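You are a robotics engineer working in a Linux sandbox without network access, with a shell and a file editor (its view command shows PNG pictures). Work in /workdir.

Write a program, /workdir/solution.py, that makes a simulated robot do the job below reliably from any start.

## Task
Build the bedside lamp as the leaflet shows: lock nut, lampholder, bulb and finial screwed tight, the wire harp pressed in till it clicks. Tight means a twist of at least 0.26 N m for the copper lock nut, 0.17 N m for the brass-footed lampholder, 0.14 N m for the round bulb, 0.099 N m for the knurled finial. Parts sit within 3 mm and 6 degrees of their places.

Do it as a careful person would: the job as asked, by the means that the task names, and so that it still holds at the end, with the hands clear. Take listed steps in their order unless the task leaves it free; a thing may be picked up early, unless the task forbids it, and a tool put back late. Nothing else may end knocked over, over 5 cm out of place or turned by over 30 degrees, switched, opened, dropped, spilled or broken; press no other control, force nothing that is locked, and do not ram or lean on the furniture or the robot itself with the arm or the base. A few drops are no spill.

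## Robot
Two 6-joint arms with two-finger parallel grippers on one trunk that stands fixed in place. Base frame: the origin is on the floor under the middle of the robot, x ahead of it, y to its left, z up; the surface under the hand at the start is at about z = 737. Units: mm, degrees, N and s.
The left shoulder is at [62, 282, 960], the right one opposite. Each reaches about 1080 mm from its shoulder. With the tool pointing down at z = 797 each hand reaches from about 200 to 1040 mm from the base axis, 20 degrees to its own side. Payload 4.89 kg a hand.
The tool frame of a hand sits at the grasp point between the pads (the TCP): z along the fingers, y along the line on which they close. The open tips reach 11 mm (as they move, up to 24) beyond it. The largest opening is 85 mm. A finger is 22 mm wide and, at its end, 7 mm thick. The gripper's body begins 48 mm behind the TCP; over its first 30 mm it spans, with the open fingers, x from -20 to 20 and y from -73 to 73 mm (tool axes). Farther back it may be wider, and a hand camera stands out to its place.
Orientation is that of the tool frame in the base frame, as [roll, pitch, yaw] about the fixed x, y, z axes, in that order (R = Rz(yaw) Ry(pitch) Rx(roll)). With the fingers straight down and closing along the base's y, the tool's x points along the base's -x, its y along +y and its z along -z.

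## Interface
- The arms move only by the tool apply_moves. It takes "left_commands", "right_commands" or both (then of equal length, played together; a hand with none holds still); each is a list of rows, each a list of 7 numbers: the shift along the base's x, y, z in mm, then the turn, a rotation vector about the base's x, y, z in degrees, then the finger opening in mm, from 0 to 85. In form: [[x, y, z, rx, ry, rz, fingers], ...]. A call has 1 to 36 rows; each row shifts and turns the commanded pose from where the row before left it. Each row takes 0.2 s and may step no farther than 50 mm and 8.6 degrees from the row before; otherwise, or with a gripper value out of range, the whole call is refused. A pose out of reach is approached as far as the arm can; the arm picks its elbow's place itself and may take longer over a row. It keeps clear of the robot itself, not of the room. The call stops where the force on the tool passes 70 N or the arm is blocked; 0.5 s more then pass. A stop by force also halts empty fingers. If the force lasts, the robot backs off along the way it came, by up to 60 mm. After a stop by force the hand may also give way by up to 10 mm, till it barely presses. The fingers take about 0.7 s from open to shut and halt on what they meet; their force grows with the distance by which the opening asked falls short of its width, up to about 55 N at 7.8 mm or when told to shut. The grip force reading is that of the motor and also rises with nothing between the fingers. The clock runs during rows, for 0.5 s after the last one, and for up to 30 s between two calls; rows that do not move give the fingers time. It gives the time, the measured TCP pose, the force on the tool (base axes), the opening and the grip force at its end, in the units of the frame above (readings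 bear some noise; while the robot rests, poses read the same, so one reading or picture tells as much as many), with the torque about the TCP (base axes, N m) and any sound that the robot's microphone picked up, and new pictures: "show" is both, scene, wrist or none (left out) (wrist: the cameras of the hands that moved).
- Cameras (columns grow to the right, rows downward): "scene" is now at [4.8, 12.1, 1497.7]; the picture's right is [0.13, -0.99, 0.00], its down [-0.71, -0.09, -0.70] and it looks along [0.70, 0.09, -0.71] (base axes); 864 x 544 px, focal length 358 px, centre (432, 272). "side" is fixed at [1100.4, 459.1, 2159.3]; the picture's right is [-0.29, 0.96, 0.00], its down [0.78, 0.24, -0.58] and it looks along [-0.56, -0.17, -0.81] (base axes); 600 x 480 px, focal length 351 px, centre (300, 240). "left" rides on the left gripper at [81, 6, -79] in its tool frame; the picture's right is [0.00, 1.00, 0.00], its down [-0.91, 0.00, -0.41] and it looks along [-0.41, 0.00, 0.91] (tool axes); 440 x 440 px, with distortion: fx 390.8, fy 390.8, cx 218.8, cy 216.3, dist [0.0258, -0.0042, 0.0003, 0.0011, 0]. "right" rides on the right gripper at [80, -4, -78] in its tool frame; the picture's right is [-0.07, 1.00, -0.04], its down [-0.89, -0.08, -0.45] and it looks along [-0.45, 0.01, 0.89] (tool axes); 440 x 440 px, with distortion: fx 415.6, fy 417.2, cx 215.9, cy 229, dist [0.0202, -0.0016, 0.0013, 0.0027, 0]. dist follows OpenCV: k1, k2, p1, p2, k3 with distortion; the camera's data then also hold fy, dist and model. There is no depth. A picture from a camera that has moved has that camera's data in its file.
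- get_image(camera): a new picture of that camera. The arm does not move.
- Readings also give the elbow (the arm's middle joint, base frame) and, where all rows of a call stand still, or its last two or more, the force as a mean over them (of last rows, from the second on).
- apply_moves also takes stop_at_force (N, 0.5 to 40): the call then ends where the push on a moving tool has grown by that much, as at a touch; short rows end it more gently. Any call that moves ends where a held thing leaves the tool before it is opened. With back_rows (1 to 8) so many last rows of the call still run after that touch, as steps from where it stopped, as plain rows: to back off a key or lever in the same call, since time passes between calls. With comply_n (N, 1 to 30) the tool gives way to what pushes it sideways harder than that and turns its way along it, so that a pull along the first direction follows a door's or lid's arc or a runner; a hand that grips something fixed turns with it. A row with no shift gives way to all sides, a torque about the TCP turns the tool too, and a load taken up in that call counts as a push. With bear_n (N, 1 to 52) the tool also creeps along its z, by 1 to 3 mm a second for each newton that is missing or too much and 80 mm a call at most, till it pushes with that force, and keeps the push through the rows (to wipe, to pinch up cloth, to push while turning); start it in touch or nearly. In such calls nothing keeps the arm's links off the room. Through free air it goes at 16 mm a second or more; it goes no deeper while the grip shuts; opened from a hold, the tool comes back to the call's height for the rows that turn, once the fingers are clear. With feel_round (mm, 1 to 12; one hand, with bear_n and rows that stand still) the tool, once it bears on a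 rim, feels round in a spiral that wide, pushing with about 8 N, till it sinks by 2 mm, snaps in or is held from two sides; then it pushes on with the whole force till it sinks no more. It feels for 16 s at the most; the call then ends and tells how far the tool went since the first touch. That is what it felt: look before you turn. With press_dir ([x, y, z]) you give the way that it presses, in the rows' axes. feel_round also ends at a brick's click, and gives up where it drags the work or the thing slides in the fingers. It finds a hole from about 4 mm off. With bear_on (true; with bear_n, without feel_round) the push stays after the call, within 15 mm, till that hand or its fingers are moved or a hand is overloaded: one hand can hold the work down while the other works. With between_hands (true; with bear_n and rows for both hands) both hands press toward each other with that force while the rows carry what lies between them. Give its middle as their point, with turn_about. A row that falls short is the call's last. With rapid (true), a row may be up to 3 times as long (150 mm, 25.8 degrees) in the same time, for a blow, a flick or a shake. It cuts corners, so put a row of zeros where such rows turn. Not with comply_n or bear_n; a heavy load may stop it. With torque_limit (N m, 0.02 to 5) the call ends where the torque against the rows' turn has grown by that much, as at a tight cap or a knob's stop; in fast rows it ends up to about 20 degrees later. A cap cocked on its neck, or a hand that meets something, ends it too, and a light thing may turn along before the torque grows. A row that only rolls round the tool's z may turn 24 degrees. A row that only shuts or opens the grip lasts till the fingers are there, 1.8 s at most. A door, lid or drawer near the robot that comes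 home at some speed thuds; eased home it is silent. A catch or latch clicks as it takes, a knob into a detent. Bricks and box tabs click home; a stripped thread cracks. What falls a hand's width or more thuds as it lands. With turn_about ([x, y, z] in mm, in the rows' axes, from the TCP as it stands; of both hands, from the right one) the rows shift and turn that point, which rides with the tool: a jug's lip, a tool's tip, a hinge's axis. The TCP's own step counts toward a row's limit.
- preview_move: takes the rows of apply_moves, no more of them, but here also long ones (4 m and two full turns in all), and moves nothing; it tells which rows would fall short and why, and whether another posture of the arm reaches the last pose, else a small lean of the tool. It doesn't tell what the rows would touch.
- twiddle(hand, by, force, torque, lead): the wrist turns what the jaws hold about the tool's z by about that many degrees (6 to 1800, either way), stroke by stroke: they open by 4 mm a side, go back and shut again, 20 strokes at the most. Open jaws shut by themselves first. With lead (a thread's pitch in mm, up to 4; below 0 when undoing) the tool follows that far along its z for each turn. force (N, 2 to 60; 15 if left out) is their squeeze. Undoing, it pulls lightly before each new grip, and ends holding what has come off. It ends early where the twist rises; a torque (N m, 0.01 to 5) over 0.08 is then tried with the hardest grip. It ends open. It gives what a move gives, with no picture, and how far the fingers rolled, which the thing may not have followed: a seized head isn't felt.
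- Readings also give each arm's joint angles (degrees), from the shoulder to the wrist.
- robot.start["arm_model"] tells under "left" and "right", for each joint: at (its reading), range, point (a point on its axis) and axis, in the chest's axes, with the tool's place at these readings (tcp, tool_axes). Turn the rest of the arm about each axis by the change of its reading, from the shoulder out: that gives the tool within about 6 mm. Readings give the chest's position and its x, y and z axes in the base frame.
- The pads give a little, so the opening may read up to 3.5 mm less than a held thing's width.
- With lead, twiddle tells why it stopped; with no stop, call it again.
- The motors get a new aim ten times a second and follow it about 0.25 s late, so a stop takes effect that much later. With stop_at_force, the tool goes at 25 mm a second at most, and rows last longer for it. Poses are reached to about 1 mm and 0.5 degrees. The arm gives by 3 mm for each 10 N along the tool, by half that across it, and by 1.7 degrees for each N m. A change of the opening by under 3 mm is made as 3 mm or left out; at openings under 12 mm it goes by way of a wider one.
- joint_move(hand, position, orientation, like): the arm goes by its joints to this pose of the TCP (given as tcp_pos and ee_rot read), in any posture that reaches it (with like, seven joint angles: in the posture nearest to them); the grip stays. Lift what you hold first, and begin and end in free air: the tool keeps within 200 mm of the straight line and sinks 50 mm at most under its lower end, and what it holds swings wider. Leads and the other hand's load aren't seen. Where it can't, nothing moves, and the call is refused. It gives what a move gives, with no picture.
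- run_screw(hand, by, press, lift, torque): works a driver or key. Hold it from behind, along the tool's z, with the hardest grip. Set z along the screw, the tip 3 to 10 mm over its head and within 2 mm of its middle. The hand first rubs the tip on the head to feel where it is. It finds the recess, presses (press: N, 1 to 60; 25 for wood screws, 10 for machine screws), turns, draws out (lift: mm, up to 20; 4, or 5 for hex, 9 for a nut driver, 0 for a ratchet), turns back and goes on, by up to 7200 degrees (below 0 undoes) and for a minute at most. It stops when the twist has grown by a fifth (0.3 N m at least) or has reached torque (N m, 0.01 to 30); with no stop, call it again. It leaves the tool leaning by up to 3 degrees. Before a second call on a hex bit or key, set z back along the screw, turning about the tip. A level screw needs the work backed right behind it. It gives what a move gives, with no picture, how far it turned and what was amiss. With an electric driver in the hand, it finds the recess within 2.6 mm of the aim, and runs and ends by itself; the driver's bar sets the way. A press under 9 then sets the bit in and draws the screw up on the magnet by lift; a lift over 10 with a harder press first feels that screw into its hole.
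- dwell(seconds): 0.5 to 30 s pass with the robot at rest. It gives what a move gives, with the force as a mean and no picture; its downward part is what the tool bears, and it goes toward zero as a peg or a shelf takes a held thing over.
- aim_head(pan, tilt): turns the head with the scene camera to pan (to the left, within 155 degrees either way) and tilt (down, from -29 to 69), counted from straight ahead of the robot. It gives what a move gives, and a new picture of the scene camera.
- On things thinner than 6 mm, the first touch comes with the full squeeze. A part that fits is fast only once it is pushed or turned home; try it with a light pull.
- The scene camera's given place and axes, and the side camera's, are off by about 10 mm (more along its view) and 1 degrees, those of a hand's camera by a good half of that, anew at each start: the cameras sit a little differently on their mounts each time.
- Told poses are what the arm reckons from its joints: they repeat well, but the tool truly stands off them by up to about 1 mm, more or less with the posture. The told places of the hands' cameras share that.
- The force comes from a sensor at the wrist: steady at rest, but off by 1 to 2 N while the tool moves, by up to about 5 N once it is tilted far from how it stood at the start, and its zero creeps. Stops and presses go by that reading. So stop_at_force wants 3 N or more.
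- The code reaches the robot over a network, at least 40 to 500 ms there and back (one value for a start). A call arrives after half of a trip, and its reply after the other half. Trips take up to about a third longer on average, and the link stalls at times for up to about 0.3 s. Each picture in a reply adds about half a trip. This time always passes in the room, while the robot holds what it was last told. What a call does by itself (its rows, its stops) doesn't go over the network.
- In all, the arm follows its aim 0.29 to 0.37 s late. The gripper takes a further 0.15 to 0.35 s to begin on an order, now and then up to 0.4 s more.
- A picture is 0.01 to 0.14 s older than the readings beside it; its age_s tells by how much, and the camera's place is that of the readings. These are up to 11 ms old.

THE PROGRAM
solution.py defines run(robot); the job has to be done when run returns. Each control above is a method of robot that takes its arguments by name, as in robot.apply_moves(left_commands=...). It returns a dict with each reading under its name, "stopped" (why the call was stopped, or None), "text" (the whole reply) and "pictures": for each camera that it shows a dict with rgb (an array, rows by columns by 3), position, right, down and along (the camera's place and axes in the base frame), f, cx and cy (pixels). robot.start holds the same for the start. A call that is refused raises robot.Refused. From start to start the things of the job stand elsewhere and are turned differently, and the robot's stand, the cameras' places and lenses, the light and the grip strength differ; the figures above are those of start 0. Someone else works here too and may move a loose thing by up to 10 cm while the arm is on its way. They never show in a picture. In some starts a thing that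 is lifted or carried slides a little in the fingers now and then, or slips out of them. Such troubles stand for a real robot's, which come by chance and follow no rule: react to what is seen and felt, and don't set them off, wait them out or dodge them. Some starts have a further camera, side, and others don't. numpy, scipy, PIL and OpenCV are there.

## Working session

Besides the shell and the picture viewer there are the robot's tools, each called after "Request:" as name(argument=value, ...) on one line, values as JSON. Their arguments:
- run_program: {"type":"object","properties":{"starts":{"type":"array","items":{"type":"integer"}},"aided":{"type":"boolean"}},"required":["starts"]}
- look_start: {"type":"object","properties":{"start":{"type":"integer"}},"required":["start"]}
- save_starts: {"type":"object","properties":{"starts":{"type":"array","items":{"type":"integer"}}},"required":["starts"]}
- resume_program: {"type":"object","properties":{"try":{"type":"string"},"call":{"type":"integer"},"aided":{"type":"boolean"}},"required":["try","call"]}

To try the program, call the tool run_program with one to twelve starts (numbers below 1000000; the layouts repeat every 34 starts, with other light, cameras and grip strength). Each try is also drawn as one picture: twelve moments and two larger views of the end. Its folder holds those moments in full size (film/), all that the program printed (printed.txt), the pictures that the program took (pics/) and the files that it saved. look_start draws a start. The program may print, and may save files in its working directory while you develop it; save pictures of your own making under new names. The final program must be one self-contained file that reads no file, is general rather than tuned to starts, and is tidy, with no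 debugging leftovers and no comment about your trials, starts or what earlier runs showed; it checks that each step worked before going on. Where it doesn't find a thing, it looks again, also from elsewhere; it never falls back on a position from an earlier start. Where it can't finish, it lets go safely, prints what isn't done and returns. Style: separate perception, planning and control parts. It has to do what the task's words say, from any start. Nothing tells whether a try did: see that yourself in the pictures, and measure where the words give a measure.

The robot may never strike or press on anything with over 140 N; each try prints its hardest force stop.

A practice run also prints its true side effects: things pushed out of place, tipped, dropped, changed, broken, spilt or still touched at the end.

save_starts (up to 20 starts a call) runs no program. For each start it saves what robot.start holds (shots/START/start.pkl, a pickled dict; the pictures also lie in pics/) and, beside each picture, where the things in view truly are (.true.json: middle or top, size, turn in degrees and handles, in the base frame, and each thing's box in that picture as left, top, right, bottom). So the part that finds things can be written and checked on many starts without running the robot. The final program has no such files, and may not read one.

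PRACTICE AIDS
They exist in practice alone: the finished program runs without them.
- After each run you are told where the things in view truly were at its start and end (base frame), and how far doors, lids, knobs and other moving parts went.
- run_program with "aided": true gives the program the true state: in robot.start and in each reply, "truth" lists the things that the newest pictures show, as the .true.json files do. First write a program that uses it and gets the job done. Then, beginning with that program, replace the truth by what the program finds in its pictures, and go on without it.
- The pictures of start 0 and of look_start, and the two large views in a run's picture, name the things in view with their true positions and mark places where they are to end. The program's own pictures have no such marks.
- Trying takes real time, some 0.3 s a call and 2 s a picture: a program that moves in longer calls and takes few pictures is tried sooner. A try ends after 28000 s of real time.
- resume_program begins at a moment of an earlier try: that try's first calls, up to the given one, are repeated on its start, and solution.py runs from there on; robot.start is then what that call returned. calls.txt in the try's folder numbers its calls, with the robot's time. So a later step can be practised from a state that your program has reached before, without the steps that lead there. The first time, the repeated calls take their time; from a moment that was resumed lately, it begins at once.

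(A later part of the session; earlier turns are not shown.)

Request:
run_program(starts=[44,45,46,47,48,49,50,51,52,53,54,55], aided=true)

```text
start 44: the program ran to its end; ended at 1715 s after 735 calls; force stops 0; side effects: none; picture: runs/023_start44/film.png
truly, at the start (base frame, mm): round lamp foot middle [839.0, 115.0, 831.0], turned 0.0 degrees; brass foot cup middle [726.0, -89.0, 747.0], turned -1.0 degrees; maple barrel middle [681.0, 359.0, 754.0], turned 3.0 degrees; brass ring middle [937.0, 145.0, 745.0], turned -76.0 degrees; glazed ball middle [774.0, 324.0, 762.0], turned -158.0 degrees; brass ring middle [798.0, -223.0, 745.0], turned 27.0 degrees; walnut cone middle [995.0, -152.0, 753.0], turned 97.0 degrees; black neck sleeve middle [642.0, 152.0, 748.0], turned -139.0 degrees; harp saddle middle [736.0, 31.0, 749.0], turned -20.0 degrees; linen shade middle [887.0, 322.0, 786.0], turned -87.0 degrees; copper lock nut middle [781.0, -25.0, 746.0], turned 90.0 degrees; brass-footed lampholder middle [742.0, 111.0, 756.0], turned -30.0 degrees; round bulb middle [869.0, -49.0, 757.0], turned 88.0 degrees; wire harp middle [914.0, -71.0, 809.0], turned -88.0 degrees; knurled finial middle [694.0, -15.0, 749.0], turned 4.0 degrees; lantern pane middle [725.0, 535.0, 808.0], turned -88.0 degrees
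truly, at the end (base frame, mm): round lamp foot middle [685.0, 174.0, 831.0], turned -4.0 degrees; brass foot cup middle [685.0, 175.0, 768.0], turned -6.0 degrees; maple barrel middle [685.0, 175.0, 786.0], turned -10.0 degrees; glazed ball middle [685.0, 174.0, 828.0], turned 168.0 degrees; walnut cone middle [684.0, 175.0, 868.0], turned 98.0 degrees; harp saddle middle [685.0, 175.0, 901.0], turned 25.0 degrees; linen shade middle [685.0, 175.0, 977.0], turned -125.0 degrees; brass-footed lampholder middle [685.0, 174.0, 933.0], turned -105.0 degrees; round bulb middle [685.0, 174.0, 969.0], turned -27.0 degrees; wire harp middle [685.0, 175.0, 961.0], turned -155.0 degrees; knurled finial middle [685.0, 175.0, 1031.0], turned 86.0 degrees; lantern pane middle [636.0, 532.0, 808.0], turned -88.0 degrees; copper roof middle [513.0, 552.0, 774.0], turned -92.0 degrees; lantern pane middle [680.0, 534.0, 808.0], turned -88.0 degrees; lantern pane middle [725.0, 535.0, 808.0], turned -88.0 degrees; roof ball middle [520.0, 655.0, 756.0], turned 130.0 degrees
The nut is tight at 0.49 N m.
The lampholder is tight at 0.37 N m.
The bulb is tight at 0.55 N m.
The finial is tight at 0.26 N m.
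The lamp is built.
calls 735 clock 1715 cpu 179

start 45: the simulator could not run this start; take another

start 46: the program ran to its end; ended at 1693 s after 726 calls; force stops 0; side effects: none; picture: runs/023_start46/film.png
truly, at the start (base frame, mm): round lamp foot middle [884.0, 134.0, 827.0], turned 104.0 degrees; brass foot cup middle [664.0, 248.0, 744.0], turned -52.0 degrees; maple barrel middle [891.0, 285.0, 751.0], turned 170.0 degrees; brass ring middle [630.0, 81.0, 742.0], turned -125.0 degrees; glazed ball middle [964.0, 380.0, 759.0], turned 172.0 degrees; brass ring middle [849.0, -86.0, 742.0], turned 63.0 degrees; walnut cone middle [720.0, 155.0, 750.0], turned 77.0 degrees; black neck sleeve middle [669.0, 361.0, 744.0], turned -25.0 degrees; harp saddle middle [786.0, -63.0, 745.0], turned -149.0 degrees; linen shade middle [826.0, 384.0, 783.0], turned 83.0 degrees; copper lock nut middle [676.0, -77.0, 743.0], turned -15.0 degrees; brass-footed lampholder middle [696.0, 453.0, 752.0], turned -157.0 degrees; round bulb middle [967.0, -185.0, 754.0], turned -54.0 degrees; wire harp middle [915.0, -16.0, 805.0], turned -86.0 degrees; knurled finial middle [755.0, -191.0, 745.0], turned -5.0 degrees; lantern pane middle [626.0, 578.0, 797.0], turned -86.0 degrees
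truly, at the end (base frame, mm): round lamp foot middle [701.0, 51.0, 827.0], turned 95.0 degrees; brass foot cup middle [701.0, 52.0, 764.0], turned -57.0 degrees; maple barrel middle [701.0, 51.0, 783.0], turned 102.0 degrees; glazed ball middle [701.0, 51.0, 824.0], turned 58.0 degrees; walnut cone middle [701.0, 51.0, 864.0], turned 121.0 degrees; black neck sleeve middle [701.0, 51.0, 883.0], turned -51.0 degrees; harp saddle middle [701.0, 51.0, 897.0], turned -161.0 degrees; linen shade middle [701.0, 51.0, 973.0], turned 65.0 degrees; brass-footed lampholder middle [701.0, 51.0, 929.0], turned 95.0 degrees; round bulb middle [701.0, 51.0, 965.0], turned 104.0 degrees; wire harp middle [701.0, 51.0, 956.0], turned -140.0 degrees; knurled finial middle [701.0, 51.0, 1025.0], turned 121.0 degrees; lantern pane middle [626.0, 578.0, 797.0], turned -86.0 degrees; copper roof middle [515.0, 561.0, 771.0], turned -102.0 degrees; lantern pane middle [665.0, 581.0, 797.0], turned -86.0 degrees; lantern pane middle [704.0, 583.0, 797.0], turned -86.0 degrees
The nut is tight at 0.53 N m.
The lampholder is tight at 0.49 N m.
The bulb is tight at 0.32 N m.
The finial is tight at 0.26 N m.
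The lamp is built.
calls 726 clock 1693 cpu 167

start 47: the simulator could not run this start; take another

start 48: the program did not end by itself; ended at 52 s after 38 calls; force stops 0; side effects: none; picture: runs/023_start48/film.png
truly, at the start (base frame, mm): round lamp foot middle [834.0, 189.0, 837.0], turned -72.0 degrees; brass foot cup middle [725.0, -70.0, 748.0], turned 116.0 degrees; maple barrel middle [693.0, 239.0, 756.0], turned 64.0 degrees; brass ring middle [683.0, -31.0, 746.0], turned -163.0 degrees; glazed ball middle [841.0, -168.0, 764.0], turned 79.0 degrees; brass ring middle [963.0, 119.0, 746.0], turned -51.0 degrees; walnut cone middle [842.0, 81.0, 755.0], turned 67.0 degrees; black neck sleeve middle [754.0, 283.0, 749.0], turned 74.0 degrees; harp saddle middle [810.0, -28.0, 750.0], turned -62.0 degrees; linen shade middle [868.0, 396.0, 790.0], turned 106.0 degrees; copper lock nut middle [715.0, 58.0, 747.0], turned -64.0 degrees; brass-footed lampholder middle [638.0, 368.0, 757.0], turned 27.0 degrees; round bulb middle [749.0, -71.0, 768.0], turned 11.0 degrees; wire harp middle [914.0, -28.0, 813.0], turned -86.0 degrees; knurled finial middle [968.0, 41.0, 750.0], turned -167.0 degrees; lantern pane middle [603.0, 560.0, 810.0], turned -86.0 degrees
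truly, at the end (base frame, mm): round lamp foot middle [834.0, 189.0, 837.0], turned -72.0 degrees; brass foot cup middle [725.0, -70.0, 748.0], turned 116.0 degrees; maple barrel middle [693.0, 239.0, 756.0], turned 64.0 degrees; brass ring middle [683.0, -31.0, 746.0], turned -163.0 degrees; glazed ball middle [841.0, -168.0, 764.0], turned 79.0 degrees; brass ring middle [963.0, 119.0, 746.0], turned -51.0 degrees; walnut cone middle [842.0, 81.0, 755.0], turned 67.0 degrees; black neck sleeve middle [754.0, 283.0, 749.0], turned 74.0 degrees; harp saddle middle [810.0, -28.0, 750.0], turned -62.0 degrees; linen shade middle [868.0, 396.0, 790.0], turned 106.0 degrees; copper lock nut middle [715.0, 58.0, 747.0], turned -64.0 degrees; brass-footed lampholder middle [638.0, 368.0, 757.0], turned 27.0 degrees; round bulb middle [749.0, -71.0, 768.0], turned 11.0 degrees; wire harp middle [914.0, -28.0, 813.0], turned -86.0 degrees; knurled finial middle [968.0, 41.0, 750.0], turned -167.0 degrees; leaflet middle [1115.0, 160.0, 877.0], turned -85.0 degrees

start 49: the program ran to its end; ended at 4312 s after 2119 calls; force stops 0; side effects: none; picture: runs/023_start49/film.png
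truly, at the start (base frame, mm): round lamp foot middle [821.0, 115.0, 828.0], turned -90.0 degrees; brass foot cup middle [713.0, 284.0, 739.0], turned -20.0 degrees; maple barrel middle [729.0, 392.0, 747.0], turned 111.0 degrees; brass ring middle [692.0, -133.0, 737.0], turned 140.0 degrees; glazed ball middle [617.0, 293.0, 755.0], turned 30.0 degrees; brass ring middle [730.0, -199.0, 737.0], turned 124.0 degrees; walnut cone middle [940.0, 136.0, 746.0], turned 46.0 degrees; black neck sleeve middle [637.0, 412.0, 740.0], turned 105.0 degrees; harp saddle middle [652.0, 143.0, 741.0], turned -128.0 degrees; linen shade middle [874.0, 357.0, 781.0], turned 174.0 degrees; copper lock nut middle [722.0, 122.0, 738.0], turned 108.0 degrees; brass-footed lampholder middle [800.0, -73.0, 749.0], turned -62.0 degrees; round bulb middle [827.0, -196.0, 750.0], turned -127.0 degrees; wire harp middle [887.0, -43.0, 805.0], turned -88.0 degrees; knurled finial middle [631.0, 18.0, 741.0], turned 120.0 degrees; lantern pane middle [601.0, 557.0, 800.0], turned -88.0 degrees
truly, at the end (base frame, mm): round lamp foot middle [821.0, 115.0, 828.0], turned -90.0 degrees; brass foot cup middle [821.0, 115.0, 761.0], turned -35.0 degrees; maple barrel middle [821.0, 115.0, 781.0], turned 21.0 degrees; glazed ball middle [821.0, 115.0, 826.0], turned 15.0 degrees; brass ring middle [820.0, 115.0, 852.0], turned 139.0 degrees; black neck sleeve middle [637.0, 412.0, 740.0], turned 105.0 degrees; harp saddle middle [652.0, 143.0, 741.0], turned -128.0 degrees; linen shade middle [647.0, -158.0, 781.0], turned 91.0 degrees; copper lock nut middle [722.0, 122.0, 738.0], turned 108.0 degrees; brass-footed lampholder middle [800.0, -73.0, 749.0], turned -62.0 degrees; round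 bulb middle [827.0, -196.0, 750.0], turned -127.0 degrees; wire harp middle [887.0, -43.0, 805.0], turned -88.0 degrees; knurled finial middle [631.0, 18.0, 741.0], turned 120.0 degrees; lantern pane middle [601.0, 557.0, 800.0], turned -88.0 degrees; lantern pane middle [652.0, 559.0, 800.0], turned -88.0 degrees; lantern pane middle [697.0, 561.0, 800.0], turned -88.0 degrees
Snag: the cone is not where it was.
Snag: the cone is not where it was.
Snag: the cone is not where it was.
Snag: the cone is not to be seen.
Snag: the cone is not to be seen.
Snag: the cone is not to be seen.
Snag: the cone is not to be seen.
Snag: the cone is not to be seen.
Snag: the cone is not to be seen.
Not done: cone, sleeve, saddle, nut, lampholder, bulb, harp, shade, finial.
calls 2119 clock 4312 cpu 620

start 50: the simulator could not run this start; take another

start 51: the simulator could not run this start; take another

start 52: the simulator could not run this start; take another

start 53: the program ran to its end; ended at 1477 s after 679 calls; force stops 0; side effects: cl bulb is still touched; picture: runs/023_start53/film.png
truly, at the start (base frame, mm): round lamp foot middle [877.0, 60.0, 838.0], turned 106.0 degrees; brass foot cup middle [695.0, 65.0, 752.0], turned -22.0 degrees; maple barrel middle [815.0, -138.0, 760.0], turned -47.0 degrees; brass ring middle [691.0, 219.0, 751.0], turned -81.0 degrees; glazed ball middle [721.0, 365.0, 768.0], turned 118.0 degrees; brass ring middle [766.0, 156.0, 751.0], turned 113.0 degrees; walnut cone middle [819.0, -50.0, 759.0], turned -80.0 degrees; black neck sleeve middle [653.0, 362.0, 753.0], turned 25.0 degrees; harp saddle middle [748.0, -249.0, 754.0], turned -77.0 degrees; linen shade middle [894.0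, 281.0, 793.0], turned -71.0 degrees; copper lock nut middle [777.0, -3.0, 751.0], turned -126.0 degrees; brass-footed lampholder middle [689.0, -106.0, 762.0], turned -18.0 degrees; round bulb middle [625.0, -224.0, 763.0], turned -109.0 degrees; wire harp middle [897.0, -100.0, 815.0], turned -90.0 degrees; knurled finial middle [615.0, 82.0, 754.0], turned -3.0 degrees; lantern pane middle [637.0, 514.0, 815.0], turned -90.0 degrees
truly, at the end (base frame, mm): round lamp foot middle [749.0, 114.0, 838.0], turned 102.0 degrees; brass foot cup middle [748.0, 114.0, 774.0], turned -25.0 degrees; maple barrel middle [750.0, 114.0, 793.0], turned -96.0 degrees; glazed ball middle [749.0, 113.0, 835.0], turned -115.0 degrees; walnut cone middle [750.0, 114.0, 876.0], turned -82.0 degrees; black neck sleeve middle [749.0, 113.0, 895.0], turned 7.0 degrees; harp saddle middle [749.0, 114.0, 909.0], turned 26.0 degrees; linen shade middle [894.0, 281.0, 793.0], turned -71.0 degrees; copper lock nut middle [749.0, 114.0, 915.0], turned 76.0 degrees; brass-footed lampholder middle [749.0, 114.0, 942.0], turned 161.0 degrees; round bulb middle [473.0, -461.0, 1055.0], turned -163.0 degrees; wire harp middle [898.0, -99.0, 815.0], turned -90.0 degrees; knurled finial middle [615.0, 82.0, 754.0], turned -3.0 degrees; lantern pane middle [637.0, 514.0, 815.0], turned -90.0 degrees; copper roof middle [527.0, 512.0, 780.0], turned -102.0 degrees; lantern pane middle [682.0, 513.0, 815.0], turned -90.0 degrees
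Snag: stopped in row 6 (right hand): the held thing left the tool; the commanded pose is now the measured one.
Snag: stopped in row 7 (right hand): the held thing left the tool; the commanded pose is now the measured one.
Snag: the barrel is not where it was.
Snag: stopped in row 14 (right hand): the held thing left the tool; the commanded pose is now the measured one.
Snag: the ring is not where it was.
Snag: stopped in row 5 (left hand): the held thing left the tool; the commanded pose is now the measured one.
The nut is tight at 0.51 N m.
The lampholder is tight at 0.59 N m.
Snag: the right hand has no free way.
Snag: the arm fell short of a pose.
Snag: stopped in row 5 (right hand): the arm was blocked (hand on something outside); the commanded pose is now the measured one.
Snag: the arm fell short of a pose.
Snag: stopped in row 10 (right hand): the arm was blocked (hand on something outside); the commanded pose is now the measured one.
Snag while clearing the hands: the arm fell short of a pose.
Snag while clearing the hands: the arm fell short of a pose.
Not done: bulb, harp, shade, finial.
calls 679 clock 1477 cpu 176

start 54: the program did not end by itself; ended at 57 s after 38 calls; force stops 0; side effects: none; picture: runs/023_start54/film.png
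truly, at the start (base frame, mm): round lamp foot middle [885.0, 146.0, 839.0], turned 177.0 degrees; brass foot cup middle [727.0, 172.0, 750.0], turned 30.0 degrees; maple barrel middle [876.0, 44.0, 758.0], turned -161.0 degrees; brass ring middle [685.0, -113.0, 748.0], turned -93.0 degrees; glazed ball middle [712.0, 376.0, 766.0], turned -57.0 degrees; brass ring middle [718.0, -29.0, 748.0], turned 83.0 degrees; walnut cone middle [1052.0, -154.0, 757.0], turned -86.0 degrees; black neck sleeve middle [990.0, 70.0, 751.0], turned 157.0 degrees; harp saddle middle [808.0, -125.0, 752.0], turned -60.0 degrees; linen shade middle [934.0, 324.0, 792.0], turned 105.0 degrees; copper lock nut middle [725.0, 241.0, 749.0], turned 53.0 degrees; brass-footed lampholder middle [649.0, 46.0, 759.0], turned -61.0 degrees; round bulb middle [896.0, -94.0, 761.0], turned -115.0 degrees; wire harp middle [945.0, -75.0, 815.0], turned -88.0 degrees; knurled finial middle [871.0, -224.0, 752.0], turned -9.0 degrees; lantern pane middle [663.0, 527.0, 811.0], turned -88.0 degrees
truly, at the end (base frame, mm): round lamp foot middle [885.0, 146.0, 839.0], turned 177.0 degrees; brass foot cup middle [727.0, 172.0, 750.0], turned 30.0 degrees; maple barrel middle [876.0, 44.0, 758.0], turned -161.0 degrees; brass ring middle [685.0, -113.0, 748.0], turned -93.0 degrees; glazed ball middle [712.0, 376.0, 766.0], turned -57.0 degrees; brass ring middle [718.0, -29.0, 748.0], turned 83.0 degrees; walnut cone middle [1052.0, -154.0, 757.0], turned -86.0 degrees; black neck sleeve middle [990.0, 70.0, 751.0], turned 157.0 degrees; harp saddle middle [808.0, -125.0, 752.0], turned -60.0 degrees; linen shade middle [934.0, 324.0, 792.0], turned 105.0 degrees; copper lock nut middle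 [725.0, 241.0, 749.0], turned 53.0 degrees; brass-footed lampholder middle [649.0, 46.0, 759.0], turned -61.0 degrees; round bulb middle [896.0, -94.0, 761.0], turned -115.0 degrees; wire harp middle [945.0, -75.0, 815.0], turned -88.0 degrees; knurled finial middle [871.0, -224.0, 752.0], turned -9.0 degrees

start 55: the program ran to its end; ended at 2565 s after 1136 calls; force stops 0; side effects: none; picture: runs/023_start55/film.png
truly, at the start (base frame, mm): round lamp foot middle [848.0, 280.0, 840.0], turned -119.0 degrees; brass foot cup middle [832.0, 41.0, 756.0], turned 137.0 degrees; maple barrel middle [630.0, 227.0, 763.0], turned 30.0 degrees; brass ring middle [685.0, 315.0, 754.0], turned 112.0 degrees; glazed ball middle [705.0, 133.0, 771.0], turned -120.0 degrees; brass ring middle [764.0, 115.0, 754.0], turned 9.0 degrees; walnut cone middle [697.0, 238.0, 762.0], turned -92.0 degrees; black neck sleeve middle [571.0, 517.0, 757.0], turned -147.0 degrees; harp saddle middle [919.0, 186.0, 758.0], turned -7.0 degrees; linen shade middle [793.0, 481.0, 795.0], turned 154.0 degrees; copper lock nut middle [796.0, -78.0, 755.0], turned -141.0 degrees; brass-footed lampholder middle [598.0, 458.0, 765.0], turned -113.0 degrees; round bulb middle [701.0, 17.0, 766.0], turned 80.0 degrees; wire harp middle [892.0, 72.0, 818.0], turned -84.0 degrees; lantern pane middle [567.0, 652.0, 814.0], turned -84.0 degrees; lantern pane middle [615.0, 657.0, 814.0], turned -84.0 degrees
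truly, at the end (base frame, mm): round lamp foot middle [668.0, 190.0, 840.0], turned -126.0 degrees; brass foot cup middle [668.0, 190.0, 776.0], turned 144.0 degrees; maple barrel middle [668.0, 189.0, 795.0], turned -7.0 degrees; glazed ball middle [667.0, 189.0, 837.0], turned -81.0 degrees; walnut cone middle [668.0, 189.0, 878.0], turned -99.0 degrees; black neck sleeve middle [668.0, 190.0, 897.0], turned 42.0 degrees; harp saddle middle [668.0, 190.0, 911.0], turned -22.0 degrees; linen shade middle [668.0, 190.0, 987.0], turned 96.0 degrees; brass-footed lampholder middle [668.0, 190.0, 943.0], turned -155.0 degrees; round bulb middle [668.0, 190.0, 979.0], turned 177.0 degrees; wire harp middle [668.0, 190.0, 971.0], turned 128.0 degrees; knurled finial middle [668.0, 190.0, 1041.0], turned -78.0 degrees; lantern pane middle [567.0, 652.0, 814.0], turned -84.0 degrees; lantern pane middle [615.0, 657.0, 814.0], turned -84.0 degrees; lantern pane middle [652.0, 661.0, 814.0], turned -84.0 degrees; copper roof middle [434.0, 697.0, 780.0], turned -119.0 degrees
Snag: the saddle is not where it was.
Snag: the saddle is not where it was.
Snag: the saddle is not where it was.
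Snag: the saddle is not where it was.
Snag: the saddle is not where it was.
Snag: the saddle is not where it was.
Snag: the saddle is not where it was.
The nut is tight at 0.50 N m.
The lampholder is tight at 0.37 N m.
The bulb is tight at 0.39 N m.
The finial is tight at 0.26 N m.
The lamp is built.
calls 1136 clock 2565 cpu 355
```

```bash
cd /workdir && ls runs | grep 023; for s in 48 54 45; do echo == $s; ls runs/023_start$s; tail -5 runs/023_start$s/printed.txt; tail -3 runs/023_start$s/log.txt; tail -3 runs/023_start$s/calls.txt; done; free -m; cat /sys/fs/cgroup/memory.max 2>/dev/null; cat /sys/fs/cgroup/memory.events 2>/dev/null
```

```text
023_start44
023_start45
023_start46
023_start47
023_start48
023_start49
023_start50
023_start51
023_start52
023_start53
023_start54
023_start55
== 48
calls.txt
film
film.png
log.txt
pics
printed.txt
solution.py
38 52 < find ring 0.55 ring mid[683.3 -30.9 746.6] tilt0.0 dir0 ERR[0.3 0.1 0.6] Ttilt0 Tyaw-163.0 (0.7s)
38 52 < find bulb 0.49 bulb mid[748.5 -70.3 768.9] tilt52.0 dir-167 ERR[-0.5 0.7 0.9] Ttilt49 Tyaw11.0 (26.5s)
38 52 < find lampholder 0.59 lampholder mid[638.9 368.7 757.8] tilt90.1 dir26 ERR[0.9 0.7 0.8] Ttilt90 Tyaw27.0 (2.2s)
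36 49.1 s get_image
37 51.5 s apply_moves
38 51.6 s get_image
== 54
calls.txt
film
film.png
log.txt
pics
printed.txt
solution.py
38 57 < find nut 0.73 nut mid[725.4 241.7 749.9] tilt0.0 dir0 ERR[0.4 0.7 0.9] Ttilt0 Tyaw53.0 (0.3s)
38 57 < find ring 0.60 ring mid[717.9 -26.7 749.1] tilt0.0 dir0 ERR[-0.1 2.3 1.1] Ttilt0 Tyaw83.0 (0.5s)
38 57 < find ring 0.55 ring mid[684.7 -110.4 749.1] tilt0.0 dir0 ERR[-0.3 2.6 1.1] Ttilt0 Tyaw-93.0 (0.5s)
36 54.2 s get_image
37 56.8 s apply_moves
38 57.0 s get_image
== 45
log.txt
pics
printed.txt
solution.py
38 89 < find nut 0.59 nut mid[738.6 -29.4 743.6] tilt0.0 dir0 ERR[-0.4 -0.4 0.6] Ttilt0 Tyaw-87.0 (0.5s)
38 89 < find ring 0.57 ring mid[807.9 -202 742.8] tilt0.0 dir0 ERR[-1.1 -1 0.8] Ttilt0 Tyaw-24.0 (0.7s)
38 89 < find ring 0.47 ring mid[948.1 -189.2 742.9] tilt0.0 dir0 ERR[-0.9 -1.2 0.9] Ttilt0 Tyaw42.0 (0.6s)
               total        used        free      shared  buff/cache   available
Mem:            3984         282        3785          13          82        3702
Swap:              0           0           0tail: cannot open 'runs/023_start45/calls.txt' for reading: No such file or directory
```

```bash
cd /workdir && dmesg 2>/dev/null | grep -i -E "oom|killed" | tail -12; for s in 45 47 50 51 52; do echo == $s; tail -1 runs/023_start$s/log.txt; ls -la --time-style=full-iso runs/023_start$s/log.txt; done; ls -la --time-style=full-iso runs/023_start{48,54,44,46,49,53,55}/log.txt
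```

```text
== 45
38 89 < find ring 0.47 ring mid[948.1 -189.2 742.9] tilt0.0 dir0 ERR[-0.9 -1.2 0.9] Ttilt0 Tyaw42.0 (0.6s)
-rw-r--r-- 1 agent agent 3509 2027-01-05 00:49:39.266381114 +0000 runs/023_start45/log.txt
== 47
38 52 < find cup 0.46 cup mid[823.1 151.8 747.1] tilt0.0 dir0 ERR[1.1 -0.2 1.1] Ttilt0 Tyaw-20.0 (0.8s)
-rw-r--r-- 1 agent agent 2856 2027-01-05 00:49:26.234380564 +0000 runs/023_start47/log.txt
== 50
38 49 < find barrel 0.50 barrel mid[627.6 450.6 759.7] tilt0.0 dir0 ERR[0.6 1.6 0.7] Ttilt0 Tyaw-173.0 (1.2s)
-rw-r--r-- 1 agent agent 2976 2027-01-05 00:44:13.630367379 +0000 runs/023_start50/log.txt
== 51
38 54 < find finial 0.27 finial mid[945 -16.6 742.5] tilt99.9 dir-179 ERR[-2 0.4 0.5] Ttilt100 Tyaw-89.0 (1.3s)
-rw-r--r-- 1 agent agent 4072 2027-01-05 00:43:55.410366611 +0000 runs/023_start51/log.txt
== 52
38 59 < find block 0.60 block mid[910 -61.3 747.4] tilt0.0 dir93 (24.1s)
-rw-r--r-- 1 agent agent 2654 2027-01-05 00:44:03.474366951 +0000 runs/023_start52/log.txt
-rw-r--r-- 1 agent agent  93203 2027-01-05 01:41:55.350513389 +0000 runs/023_start44/log.txt
-rw-r--r-- 1 agent agent  90242 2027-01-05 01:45:17.222521903 +0000 runs/023_start46/log.txt
-rw-r--r-- 1 agent agent   3706 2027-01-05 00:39:53.158356393 +0000 runs/023_start48/log.txt
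-rw-r--r-- 1 agent agent 215379 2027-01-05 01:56:40.202550710 +0000 runs/023_start49/log.txt
-rw-r--r-- 1 agent agent  86704 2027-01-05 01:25:25.930471657 +0000 runs/023_start53/log.txt
-rw-r--r-- 1 agent agent   3472 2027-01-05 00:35:34.706345492 +0000 runs/023_start54/log.txt
-rw-r--r-- 1 agent agent 132631 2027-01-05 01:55:12.422547008 +0000 runs/023_start55/log.txt
```

```bash
cd /workdir && cat src/20_perception.py
```

```text
# ======================================================================================
# Perception
# ======================================================================================

LIKELY, SURE = 0.12, 0.27  # scores from which a find counts at all, and from which it needs no second look
CONFIRMED = 0.16  # the score wanted of a close look
BACKED, WELL_BACKED = 0.18, 0.3  # the backing wanted of a thing that is known to be near, and of one that may be missing
APPARENT_SCALE = 0.995  # blurred edges make a part look this much smaller than it is


class Camera:
    """What has been learnt about one hand camera: its mounting error and its colour cast."""

    def __init__(self):
        self.mount = Pose()
        self.grey = np.log([90.0, 90.0, 90.0])


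class View:
    """One picture of a hand camera, with the maps that models are compared with."""

    DARK = 8.0  # grey levels added before ratios are taken, so that noise in the dark counts little

    def __init__(self, picture, camera, tool, opening, load=None):
        self.camera, self.tool = camera, tool
        self.rgb = np.ascontiguousarray(picture['rgb'])
        self.size = np.array(self.rgb.shape[1::-1])
        self.told = Pose(picture['position'], Rotation.from_matrix(
            np.c_[picture['right'], picture['down'], picture['along']]).as_matrix())
        self.focal = np.array([picture['f'], picture.get('fy', picture['f'])])
        self.centre = np.array([picture['cx'], picture['cy']])
        self.distortion = np.array(picture.get('dist', np.zeros(5)), float)
        self.colour = np.log(cv2.GaussianBlur(self.rgb.astype('f'), (0, 0), 1.0) + self.DARK)
        self.slopes = self._slopes()
        self.clear = self._beside_fingers(opening)
        self.covers = [Cover(load, self)] if load else []

    @property
    def pose(self):
        return self.told @ self.camera.mount

    def from_tool(self):
        """The same view in the frame of its hand, for a look at what that carries."""
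        view = copy.copy(self)
        view.told, view.tool, view.covers = self.tool.inverse @ self.told, Pose(), []
        return view

    def _slopes(self):
        """Slopes along both picture axes of brightness and two hues, in units of a faint edge."""
        smooth = cv2.GaussianBlur(self.rgb.astype('f'), (0, 0), 0.7)
        bands = smooth @ np.array([[0.33, 0.7, -0.4], [0.34, -0.7, -0.4], [0.33, 0.0, 0.8]], 'f')
        slopes = [cv2.Sobel(bands, -1, *order, scale=1 / 8) for order in ((1, 0), (0, 1))]
        noise = np.percentile(abs(slopes[0][::3, ::3]), 35, axis=(0, 1)).astype('f') / 0.45
        level = cv2.GaussianBlur(bands[..., 0], (0, 0), 3)[..., None]
        faint = np.hypot(3.5 * noise, 0.018 * (level + self.DARK))
        return [slope / faint for slope in slopes]

    @cached_property
    def tones(self):
        """A map of the hues beside the mat's, with the brightness counted from that of the surroundings."""
        tones = hues(self.colour - self.camera.grey).astype('f')
        coarse = np.where(self.clear > 0, tones[..., 2], np.median(tones[self.clear > 0, 2]))[4::8, 4::8]
        light = cv2.resize(median_filter(coarse, 17), tuple(self.size))
        tones[..., 2] -= 0.8 * np.clip(light, -1.3, 0.2)
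        return tones

    @cached_property
    def glitter(self):
        """A map of where the picture is both busy and colourless, as bare threads are, from 0 to 1."""
        energy = cv2.GaussianBlur(sum((slope ** 2).sum(2) for slope in self.slopes), (0, 0), 1.0)
        tint = length(self.tones[..., :2])
        return (energy / (energy + 6) * np.exp(-(tint / 0.22) ** 4)).astype('f')

    def _beside_fingers(self, opening):
        clear = np.ones(self.rgb.shape[:2], np.uint8)
        for corners in finger_boxes(opening):
            pixels, _ = self.project(self.tool(list(itertools.product(*zip(*corners)))))
            cv2.fillConvexPoly(clear, cv2.convexHull(pixels.astype(np.int32)), 0)
        return clear

    def project(self, points):
        """Pixels and depths of points."""
        pose = self.pose
        local = (points - pose.p) @ pose.R
        x, y = (local[:, :2] / np.maximum(local[:, 2:], 5)).T
        k1, k2, p1, p2, k3 = self.distortion
        r2 = np.minimum(x * x + y * y, 1.2)
        gain = 1 + r2 * (k1 + r2 * (k2 + r2 * k3)) + 2 * np.clip(p1 * y + p2 * x, -0.01, 0.01)
        return np.c_[x * gain + p2 * r2, y * gain + p1 * r2] * self.focal + self.centre, local[:, 2]

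    def rays(self, pixels):
        """Directions of pixels in the camera's own axes."""
        matrix = np.array([[self.focal[0], 0, self.centre[0]], [0, self.focal[1], self.centre[1]], [0, 0, 1]])
        flat = cv2.undistortPoints(np.asarray(pixels, float).reshape(-1, 1, 2), matrix, self.distortion)[:, 0]
        return np.c_[flat, np.ones(len(flat))]

    def on_level(self, pixels, height):
        """Where the pixels' rays come down to a height."""
        pose = self.pose
        rays = self.rays(pixels) @ pose.R.T
        return pose.p + rays * ((height - pose.p[2]) / np.minimum(rays[:, 2:], -0.05))

    def shows(self, pixels):
        inside = ((pixels > 2) & (pixels < self.size - 3)).all(1)
        u, v = (pixels * inside[:, None]).astype(int).T
        return inside & (self.clear[v, u] > 0)

    def frames(self, thing):
        """Whether some of the thing may lie within the picture."""
        pixels, depth = self.project(thing.middle[None])
        margin = 0.7 * thing.reach * self.focal / max(depth[0], 20)
        return depth[0] > 20 and (abs(pixels[0] - self.size / 2) < self.size / 2 + margin).all()


def sample(image, pixels):
    grid = pixels.astype('f').reshape(len(pixels), -1, 2)
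    values = cv2.remap(image, grid, None, cv2.INTER_LINEAR, borderMode=cv2.BORDER_REPLICATE)
    return values.reshape(*pixels.shape[:-1], -1)


class Cover:
    """A coarse depth picture of one thing, which tells what the thing hides in a view."""

    def __init__(self, thing, view):
        pixels, depth = view.project(thing.points)
        self.cell = max(1.0, 1.2 * GRAIN * view.focal[0] / max(np.percentile(depth, 10), 40))
        self.limits = np.clip([pixels.min(0), pixels.max(0)], 0, view.size) + np.array([[-2], [2]]) * self.cell
        size = self._cells(self.limits[1:])
        nearest = np.full((size[0][0] + 1, size[1][0] + 1), 1e6, 'f')
        np.minimum.at(nearest, self._cells(pixels[depth > 5]), depth[depth > 5].astype('f'))
        self.nearest = nearest
        self.inner = cv2.dilate(nearest, np.ones((3, 3)))

    def _cells(self, pixels):
        return tuple(((np.clip(pixels, *self.limits) - self.limits[0]) / self.cell).astype(int).T)

    def hides(self, pixels, depth, own=False):
        return depth > (self.inner if own else self.nearest)[self._cells(pixels)] + (1.5 if own else 5)


def in_sight(thing, view, points, covers):
    """Pixels of points of the thing, and which of them nothing hides."""
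    pixels, depth = view.project(points)
    seen = view.shows(pixels) & (depth > 20) & ~Cover(thing, view).hides(pixels, depth, own=True)
    for cover in covers:
        seen &= ~cover.hides(pixels, depth)
    return pixels, seen


def facing_edges(thing, view):
    """The edge samples of the thing's shape that are its contour, or creases turned to the camera."""
    edges = thing.shape.edges
    sight = thing.pose.inverse(view.pose.p) / thing.scale - edges[:, :3]
    one, other = (np.einsum('ij,ij->i', edges[:, k:k + 3], sight) > 0 for k in (6, 9))
    return edges[(one != other) | (one & (edges[:, 12] > 0))]


def facing_skin(thing, view):
    """Spots on the thing that are turned to the camera, their apparent sizes and their materials."""
    spots = thing.shape.spots
    points = thing.place(spots[:, :3])
    facing = (unit(spots[:, 3:6]) @ thing.pose.R.T * unit(view.pose.p - points)).sum(1)
    return points[facing > 0.3], facing[facing > 0.3], spots[facing > 0.3, 6].astype(int)


class Outline:
    """The edges that a thing would show in a view."""

    def __init__(self, thing, view, covers=()):
        edges = facing_edges(thing, view)
        self.edges = edges[in_sight(thing, view, thing.place(edges[:, :3]), covers)[1]]
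        self.view = view
        self.follow(thing)

    def follow(self, thing):
        self.points = thing.place(self.edges[:, :3])
        self.pixels, self.depth = self.view.project(self.points)
        along = self.view.project(thing.place(self.edges[:, :3] + self.edges[:, 3:6]))[0] - self.pixels
        self.weights = length(along)
        self.normals = unit(along)[:, ::-1] * [1, -1]

    def slopes(self, offsets):
        """Squared slope of the picture across and along each edge, at offsets across it."""
        pixels = self.pixels[:, None] + self.normals[:, None] * offsets[:, None]
        su, sv = (sample(slope, pixels) for slope in self.view.slopes)
        nu, nv = self.normals.T[..., None, None]
        return ((su * nu + sv * nv) ** 2).sum(2), ((sv * nu - su * nv) ** 2).sum(2)

    def support(self):
        """For each edge sample, how clearly the picture shows an edge there (-1 to 1)."""
        across, along = self.slopes(np.zeros(1))
        return ((across - 2 * along) / (across + 2 * along + 1))[:, 0]

    def gaps(self, reach):
        """Offsets in pixels to the most fitting edges of the picture, and how far to trust each."""
        offsets = np.arange(-reach - 1, reach + 1.1, 0.5)
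        across, along = self.slopes(offsets)
        strength = np.sqrt(across)
        left, middle, right = strength[:, :-2], strength[:, 1:-1], strength[:, 2:]
        clarity = np.maximum((across - 3 * along) / (across + 3 * along + 2), 0)[:, 1:-1]
        merit = clarity * ((middle >= left) & (middle > right)) * np.exp(-0.5 * (offsets[1:-1] / reach) ** 2)
        best = (np.arange(len(merit)), merit.argmax(1))
        bend = np.maximum(2 * middle[best] - left[best] - right[best], 1e-6)
        return offsets[1:-1][best[1]] + np.clip(0.25 * (right[best] - left[best]) / bend, -0.3, 0.3), merit[best]

    def pull(self):
        """Pixels that each sample moves across its edge for a millimetre along each base axis."""
        pose = self.view.pose
        slant = (self.normals * (self.pixels - self.view.centre)).sum(1)
        return np.c_[self.normals * self.view.focal, -slant] / self.depth[:, None] @ pose.R.T


@dataclass
class Freedom:
    """How far a fit may be expected to move a thing: mm along and degrees about three axes."""
    shift: tuple
    turn: tuple = (0, 0, 0)
    scale: float = 0.0
    axes: np.ndarray = field(default_factory=lambda: np.eye(3))
    pivot: np.ndarray = None


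class Sight:
    """Views together with the known things that may hide something in them."""

    def __init__(self, views, others=()):
        self.views, self.others, self._covers = list(views), list(others), {}

    def of(self, thing):
        """The views that may show the thing, each with the covers that may lie before it."""
        for view in self.views:
            if view.frames(thing):
                eye = view.pose.p
                ray = unit(thing.middle - eye)
                before = [other for other in self.others
                          if length(np.cross(other.middle - eye, ray)) < other.reach + thing.reach]
                for other in before:
                    if (view, other) not in self._covers:
                        self._covers[view, other] = Cover(other, view)
                yield view, view.covers + [self._covers[view, other] for other in before]

    def fit(self, thing, freedom, reaches=(4, 2.5, 1.5)):
        """The thing moved so that its outline lies on the edges of the pictures."""
        spread = np.r_[freedom.shift, np.radians(freedom.turn), freedom.scale]
        pivot = thing.middle if freedom.pivot is None else freedom.pivot
        moved = np.zeros(7)
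        for reach in reaches:
            outlines = [Outline(thing, view, covers) for view, covers in self.of(thing)]
            outlines = [outline for outline in outlines if len(outline.points) > 5]
            for _ in range(2 if outlines else 0):
                rows = []
                for outline in outlines:
                    outline.follow(thing)
                    gaps, trust = outline.gaps(reach)
                    pull = outline.pull()
                    rows.append(np.c_[pull @ freedom.axes, np.cross(outline.points - pivot, pull) @ freedom.axes,
                                      ((outline.points - thing.pose.p) * pull).sum(1), gaps, trust * outline.weights])
                rows = np.vstack(rows)
                step = robust_step(rows[:, :7] * spread, rows[:, 7], rows[:, 8] / 8, reach / 2.5, moved)
                moved += step
                step = step * spread
                shift = freedom.axes @ step[:3]
                pose = thing.pose.turned(turn(freedom.axes @ np.degrees(step[3:6])), pivot).shifted(shift)
                thing, pivot = Thing(thing.kind, pose, thing.scale * (1 + step[6])), pivot + shift
        return thing

    def evidence(self, thing):
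        """For each view: how much of the thing is in sight, how well edges agree, how well colours agree."""
        rows = []
        for view, covers in self.of(thing):
            outline = Outline(thing, view, covers)
            points, areas, paints = facing_skin(thing, view)
            pixels, seen = in_sight(thing, view, points, covers)
            if len(outline.points) > 5 and seen.sum() > 3:
                colours = agreement(sample(view.tones, pixels[seen]), paints[seen])
                rows.append(((areas[seen].sum() / areas.sum()) ** 2,
                             np.average(outline.support(), weights=outline.weights + 1e-9),
                             np.average(colours, weights=areas[seen])))
        return np.array(rows).reshape(-1, 3)

    def hue(self, thing):
        """How well the colours agree on as much of the thing as is in sight, up to 1."""
        shares, _, colours = self.evidence(thing).T
        return shares @ colours / (shares.sum() + 1e-9)

    def backing(self, thing):
        """How well the pictures bear out as much of the thing's outline as is in sight, up to 1."""
        outlines = [Outline(thing, view, covers) for view, covers in self.of(thing)]
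        outlines = [outline for outline in outlines if len(outline.points) > 5]
        return sum(o.weights @ o.support() for o in outlines) / (sum(o.weights.sum() for o in outlines) + 30)

    def glitter(self, thing):
        """How much the pictures glitter where the thing has bare steel, from -0.5 to 0.5."""
        steel = thing.shape.skin[thing.shape.skin[:, 6] == MATERIAL_NAMES.index('steel')]
        points, total, weight = thing.place(steel[:, :3]), 0, 60
        for view, covers in self.of(thing) if len(steel) else ():
            pixels, seen = in_sight(thing, view, points, covers)
            areas = seen * np.maximum((steel[:, 3:6] @ thing.pose.R.T * unit(view.pose.p - points)).sum(1), 0)
            total, weight = total + areas @ (sample(view.glitter, pixels)[:, 0] - 0.5), weight + areas.sum()
< truncated lines 302-470 >
...) - self.TILE // 2 + self.PAD, 0, min(self.windows.shape[1:3]) - 1).T
        merit = (self.windows[layers, v[:64], u[:64]].mean(0)
                 * self.windows[self.DIRECTIONS + paints[chosen], v[128:], u[128:]].mean(0))
        slide = 2 * (np.array(np.unravel_index(merit.argmax(), merit.shape))[::-1] - self.TILE // 2)
        anchor = np.median(ends, axis=0)
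        shift = view.on_level(view.project(anchor[None])[0] + slide, anchor[2])[0] - anchor
        return merit.max(), thing.at(thing.pose.shifted(shift))


def resting_freedom(thing):
    """The ways in which a thing that rests on the table can be placed."""
    tilt = (20 if thing.kind.rolls else 1.5) if thing.lying else 0
    return Freedom((6, 6, 4 if tilt > 5 else 0.5), (tilt, tilt, 15 if thing.lying or thing.kind.period else 0),
                   pivot=thing.handle if thing.kind.rolls else None)


def best_roll(sight, thing, table):
    """A sphere turned about its centre till its cap or bore lies where the pictures show one."""
    views = sorted(sight.of(thing), key=lambda pair: -Outline(thing, *pair).weights.sum())[:6]
    sight = Sight([view for view, _ in views], sight.others)

    def merit(guess):
        return sight.backing(guess) + 0.7 * sight.glitter(guess) + 0.02 * (abs(guess.tilt - thing.kind.rests[0]) < 3)

    def rolled(yaw, tilt):
        return thing.at(thing.pose.turned(swing(thing.pose.axis, turn(Z * yaw) @ turn(Y * tilt) @ Z), thing.handle))

    guesses = [rolled(yaw, tilt) for tilt in thing.kind.rolls
               for yaw in np.arange(0, 360, 10 / max(np.sin(np.radians(tilt)), 0.01))]
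    best = max([guess for guess in guesses if guess.pose.p[2] > table - 3] or [thing], key=merit)
    return max((rolled(bearing(best.pose.axis) + yaw, best.tilt + tilt)
                for yaw in range(-6, 7, 3) for tilt in (0, -5, 5)), key=merit)


class Search:
    """Looks through some views for things that rest on the table, beside those already known."""

    def __init__(self, views, known):
        self.sight = Sight(views)
        self.scanners = [Scanner(view) for view in views if view.pose.axis[2] < -0.7]
        for thing in known:
            self.claim(thing)

    def claim(self, thing):
        self.sight.others.append(thing)
        for scanner in self.scanners:
            scanner.blank(thing)

    def find(self, kind, scene, tilts, freedom=None, hints=()):
        """The likeliest thing of this kind in the views, with its score; (0, None) if there is none."""
        guesses = [guess for scanner in self.scanners for guess in scanner.guesses(kind, scene, tilts)]
        taken = self.sight.others + [thing for thing in scene.mistaken if thing.kind is kind]
        guesses = [guess for guess in guesses if not any(overlap(guess[1], other) for other in taken)]
        score, found = 0, None
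        for rank, starts in enumerate([hints, *itertools.islice(gather(guesses, 20 if freedom else 7), 9)]):
            if rank > 3 and score > SURE:
                break
            for start in starts:
                thing = self.sight.fit(start, freedom or resting_freedom(start), (9, 5, 2.5, 1.5)[not freedom:])
                score, found = max((score, found), (self.sight.score(thing), thing), key=first)
        if found and kind.rolls and any(tilts):
            found = best_roll(self.sight, found, scene.table)
        return score, found


def gather(guesses, within):
    """Groups of unlike guesses for one place, the place with the most votes first."""
    guesses = sorted(guesses, key=first, reverse=True)
    while guesses:
        votes = np.array([merit for merit, _ in guesses]) ** 2
        centres = np.array([thing.handle if thing.kind.rolls else thing.middle for _, thing in guesses])
        apart = cdist(centres, centres)
        gaps = apart[((apart < within) @ votes + votes).argmax()]
        starts = []
        for (_, thing), gap in zip(guesses, gaps):
            if gap < within and all(length(thing.pose.p - other.pose.p) > 2.5 or not np.allclose(thing.pose.R, other.pose.R)
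                                    for other in starts):
                starts.append(thing)
        yield starts[:4]
        guesses = [guess for guess, gap in zip(guesses, gaps) if gap > within + 3]


def harp_in(block, sight):
    """The harp that stands in one end of the block, with its score."""
    fits = []
    for yaw in (0, 180):
        pose = block.pose @ Pose(R=turn(Z * yaw)) @ Pose(np.array(HARP_IN_BLOCK) * block.scale)
        fits.append(sight.fit(Thing(KINDS['harp'], pose, block.scale), Freedom((2, 2, 1), (2, 2, 2), pivot=pose.p)))
    return max(((sight.score(thing), thing) for thing in fits), key=first)


def find_leaflet(spots, table):
    """The leaning sheet on which most of the spots lie, a little oversized, or None."""
    spots = spots[(spots[:, 2] > table + 15) & (spots[:, 2] < table + LEAFLET_LENGTH)]
    if len(spots) < 30:
        return None
    a, b, c = spots[np.random.default_rng(0).integers(len(spots), size=(3, 200))]
    normals = unit(np.cross(b - a, c - a))
    on = abs(spots @ normals.T - (a * normals).sum(1)) < 4 * (length(normals) > 0.5)
    spots = spots[on[:, on.sum(0).argmax()]]
    spots = spots[length(spots - np.median(spots, axis=0)) < LEAFLET_LENGTH]
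    middle = spots.mean(0)
    normal = np.linalg.svd(spots - middle, full_matrices=False)[2][2]
    normal *= np.sign(normal[2])
    across = unit(np.cross(Z, normal))
    up = np.cross(normal, across)
    low, high = np.percentile((spots - middle) @ across, [1, 99])
    foot = middle + across * (low + high) / 2 + up * (table - middle[2]) / max(up[2], 0.3)
    half = (high - low) / 2 + 30
    sheet = Shape(box((-half, 0, -3), (half, LEAFLET_LENGTH, 0), 'white'))
    return Thing(Kind('leaflet', sheet), Pose(foot, np.c_[across, up, normal]), 1.0)


def adjust(camera, views, things, known):
    """Fits the camera's mount together with the places of upright things, the table's height and
    the kit's scale; returns the last two."""
    things = list(things)
    sights = [Sight(views, [other for other in known if other is not thing]) for thing in things]
    spread = np.r_[[2] * 3, np.radians([0.3] * 3), 5, 0.03, [3] * (2 * len(things))]
    moved = np.zeros(len(spread))
    for reach in (3.5, 2.5, 1.5, 1.5):
        rows = []
        for i, (thing, sight) in enumerate(zip(things, sights)):
            for outline in (Outline(thing, view, covers) for view, covers in sight.of(thing)):
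                if len(outline.points) > 5:
                    eye, pull, (gaps, trust) = outline.view.pose, outline.pull(), outline.gaps(reach)
                    own = np.zeros((len(pull), len(things), 2))
                    own[:, i] = pull[:, :2]
                    rows.append(np.c_[-pull @ eye.R, np.cross(pull, outline.points - eye.p) @ eye.R, pull[:, 2],
                                      ((outline.points - thing.pose.p) * pull).sum(1), own.reshape(len(pull), -1),
                                      gaps, trust * outline.weights / np.sqrt(outline.weights.sum() + 100)])
        if not rows:
            break
        rows = np.vstack(rows)
        step = robust_step(rows[:, :-2] * spread, rows[:, -2], rows[:, -1], reach / 2.5, moved)
        moved += step
        step = step * spread
        camera.mount = camera.mount @ Pose(step[:3], turn(np.degrees(step[3:6])))
        things = [Thing(thing.kind, thing.pose.shifted(np.r_[shift, step[6]]), thing.scale * (1 + step[7]))
                  for thing, shift in zip(things, step[8:].reshape(-1, 2))]
    return things[0].pose.p[2], things[0].scale


def overlap(a, b):
    """Whether the two things would stand in each other."""
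    if length(a.middle - b.middle) > a.reach + b.reach:
        return False
    small, large = sorted((a, b), key=lambda thing: thing.reach)
    depth = cv2.pointPolygonTest(large.footprint, tuple(small.middle[:2]), True)
    return depth > (14 if KINDS['bulb'] in (a.kind, b.kind) else -2)


class Scene:
    """What is known of the table: the loose parts, the lamp as far as it is built and the fixtures."""

    def __init__(self):
        self.table, self.scale = 737, 0.975  # first guesses, till they are measured
        self.leaflet = self.block = self.lamp = None
        self.loose = []
        self.mistaken = []  # finds that a close look did not bear out
        self.fumbled = []  # tool poses at which a grasp has failed
        self.surroundings = None  # height map of what stands beside the kit
        self.site = None  # where the lamp is about to be moved
        self.waiting_arm = None  # posture of an arm that holds something aside

    def things(self, *without):
        return [thing for thing in (self.leaflet, self.block, self.lamp, *self.loose) if thing and thing not in without]

    @property
    def bench(self):
        """The frame of the work place."""
        return Pose(self.block.pose.p, turn(Z * wrap(bearing(self.block.pose.R[:, 1]), 180)))

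    def may_hold_parts(self, point, margin=0):
        """Whether the point is on this kit's part of the bench and not behind its leaflet."""
        across, _, before = self.leaflet.pose.inverse(point) if self.leaflet else (0, 0, 0)
        if before < -margin - 15 and abs(across) < self.leaflet.reach / 2:
            return False
        if not self.block:
            return abs(across) < 470 + margin and 420 - margin < point[0] < 1150 + margin
        place = self.bench.inverse(point)[:2]
        return (place > OWN_BENCH[0] - margin).all() and (place < OWN_BENCH[1] + margin).all()

    def swap(self, old, new):
        self.loose = [thing for thing in self.loose if thing is not old] + ([new] if new else [])

    def refine(self, by_camera):
        """Settles the cameras' mounts, the table's height and the kit's scale, and fits everything anew."""
        standing = [self.lamp] + [thing for thing in self.loose if not thing.lying and thing.kind.period != 180]
        table, scale = np.mean([adjust(camera, views, standing, self.things()) for camera, views in by_camera.items()], 0)
        views = [view for own in by_camera.values() for view in own]

        def anew(thing):
            start = Thing(thing.kind, thing.pose.shifted(Z * (table - self.table)), scale / APPARENT_SCALE)
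            return Sight(views, self.things(thing)).fit(start, resting_freedom(thing))

        self.lamp, self.block, *self.loose = [anew(thing) for thing in (self.lamp, self.block, *self.loose)]
        self.table, self.scale = table, scale / APPARENT_SCALE

    def on_lamp(self, kind, height, yaw=0.0):
        """A part of this kind on the lamp's axis, at a nominal height."""
        place = np.r_[self.lamp.pose.p[:2], self.lamp.pose.p[2] + height * self.scale]
        return Thing(kind, Pose(place, self.lamp.pose.R @ turn(Z * yaw)), self.scale)

    def lamp_with(self, kind, height, axes):
        """The lamp with one more part. The first part that isn't round gives the lamp its heading."""
        lamp = self.lamp
        pose = lamp.pose if lamp.kind.period else Pose(lamp.pose.p, turn(Z * bearing(axes[:, 0])))
        part = kind.shape.solid(Pose(Z * height, turn(Z * bearing(pose.R.T @ axes[:, 0]))))
        return Thing(replace(lamp.kind, shape=Shape(lamp.shape.solid(), part), period=lamp.kind.period or kind.period),
                     pose, lamp.scale)


def sight_resting(sight, thing):
    """The thing as it is seen to rest at about the place expected, or None if it isn't there."""
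    freedom = resting_freedom(thing)
    backing, seen = sight.track(thing, replace(freedom, shift=(6, 6, 0.5), turn=np.minimum(freedom.turn, (1.5, 1.5, 10))))
    return seen if backing > BACKED else None


def comes_to_rest(thing, table):
    """How a part that is let go on the table ends: one that leans a little rocks upright on its lowest point."""
    if thing.tilt > 35:
        return thing
    pose = thing.pose.turned(swing(thing.pose.axis, Z), thing.points[thing.points[:, 2].argmin()])
    return thing.at(Pose(np.r_[pose.p[:2], table], pose.R))


def find_on_lamp(sight, scene, step, felt):
    """The step's part at the height on the lamp that the views bear out best; None if it is neither felt nor seen."""
    kind = step.kind
    heights = np.arange(step.seat, step.entry + 2, 2.0)
    yaws = {'harp': (0,), 'shade': (30, 90), 'saddle': range(0, 180, 5)}.get(kind.name, (0,))
    guesses = [scene.on_lamp(kind, height, yaw) for height in heights for yaw in yaws]
    part = max(guesses, key=lambda guess: sight.backing(guess) * (0.3 + sight.hue(guess)))
    sway = 3 if kind.name in ('harp', 'shade') else 0.5
    turns = (sway, sway, 8 if kind.period else 0)
    part = sight.fit(part, Freedom((0.7, 0.7, 2), turns, pivot=part.place(Z * part.shape.height)))
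    return part if sight.backing(part) > (BACKED / 2 if felt else WELL_BACKED) else None


def sits_right(scene, step, part, home=False):
    """Whether the part is down where it should be once it is set on, or screwed home."""
    place = scene.on_lamp(step.kind, step.seat if home else step.landing)
    return part is not None and part.tilt < 7 and part.pose.p[2] < place.pose.p[2] + 3


def centre_on_lamp(sight, scene, part):
    """The part on the lamp, placed by fitting both together; the lamp's place is updated too."""
    both = scene.lamp_with(part.kind, (part.pose.p[2] - scene.lamp.pose.p[2]) / scene.scale, part.pose.R)
    scene.lamp = scene.lamp.at(locate_lamp(sight, both)[1].pose)
    part = part.at(Pose(np.r_[scene.lamp.pose.p[:2], part.pose.p[2]]))
    return sight.fit(part, Freedom((0.5, 0.5, 1)))


def lamp_freedom(lamp):
    return Freedom((4, 4, 0.7), (0, 0, 8 if lamp.kind.period else 0), pivot=lamp.pose.p)


def locate_lamp(sight, lamp):
    """The lamp fitted to the views, however its saddle has turned, with its backing."""
    backing, lamp = sight.track(lamp, lamp_freedom(lamp), good=0.3, tries=6)
    if lamp.kind.period:
        turned = max((lamp.at(lamp.pose @ Pose(R=turn(Z * yaw))) for yaw in range(-90, 90, 6)), key=sight.backing)
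        turned = sight.fit(turned, lamp_freedom(lamp))
        return max((backing, lamp), (sight.backing(turned), turned), key=first)
    return backing, lamp


def locate_held(views, held):
    """The pose in the hand of what it holds, with its backing.

    One camera tells little of the distance, so that stays near what was expected unless the thing
    has visibly slid.
    """
    sight = Sight(view.from_tool() for view in views)
    ray = unit((held.handle - sight.views[0].pose.p) * [1, 0, 1])
    axes = np.c_[np.cross(Y, ray), Y, ray]
    sway = 5 if held.kind.rolls or held.kind.period else 0.7
    backing, found = sight.track(held, Freedom((3, 1.2, 2), (sway, 7, sway), 0.005, axes, held.handle))
    slid = (found.handle - held.handle) @ axes
    if abs(slid[0]) < 1.2 and abs(slid[2]) < 3:
        found = found.at(found.pose.shifted(-0.7 * slid[2] * ray))
    return backing, found
```

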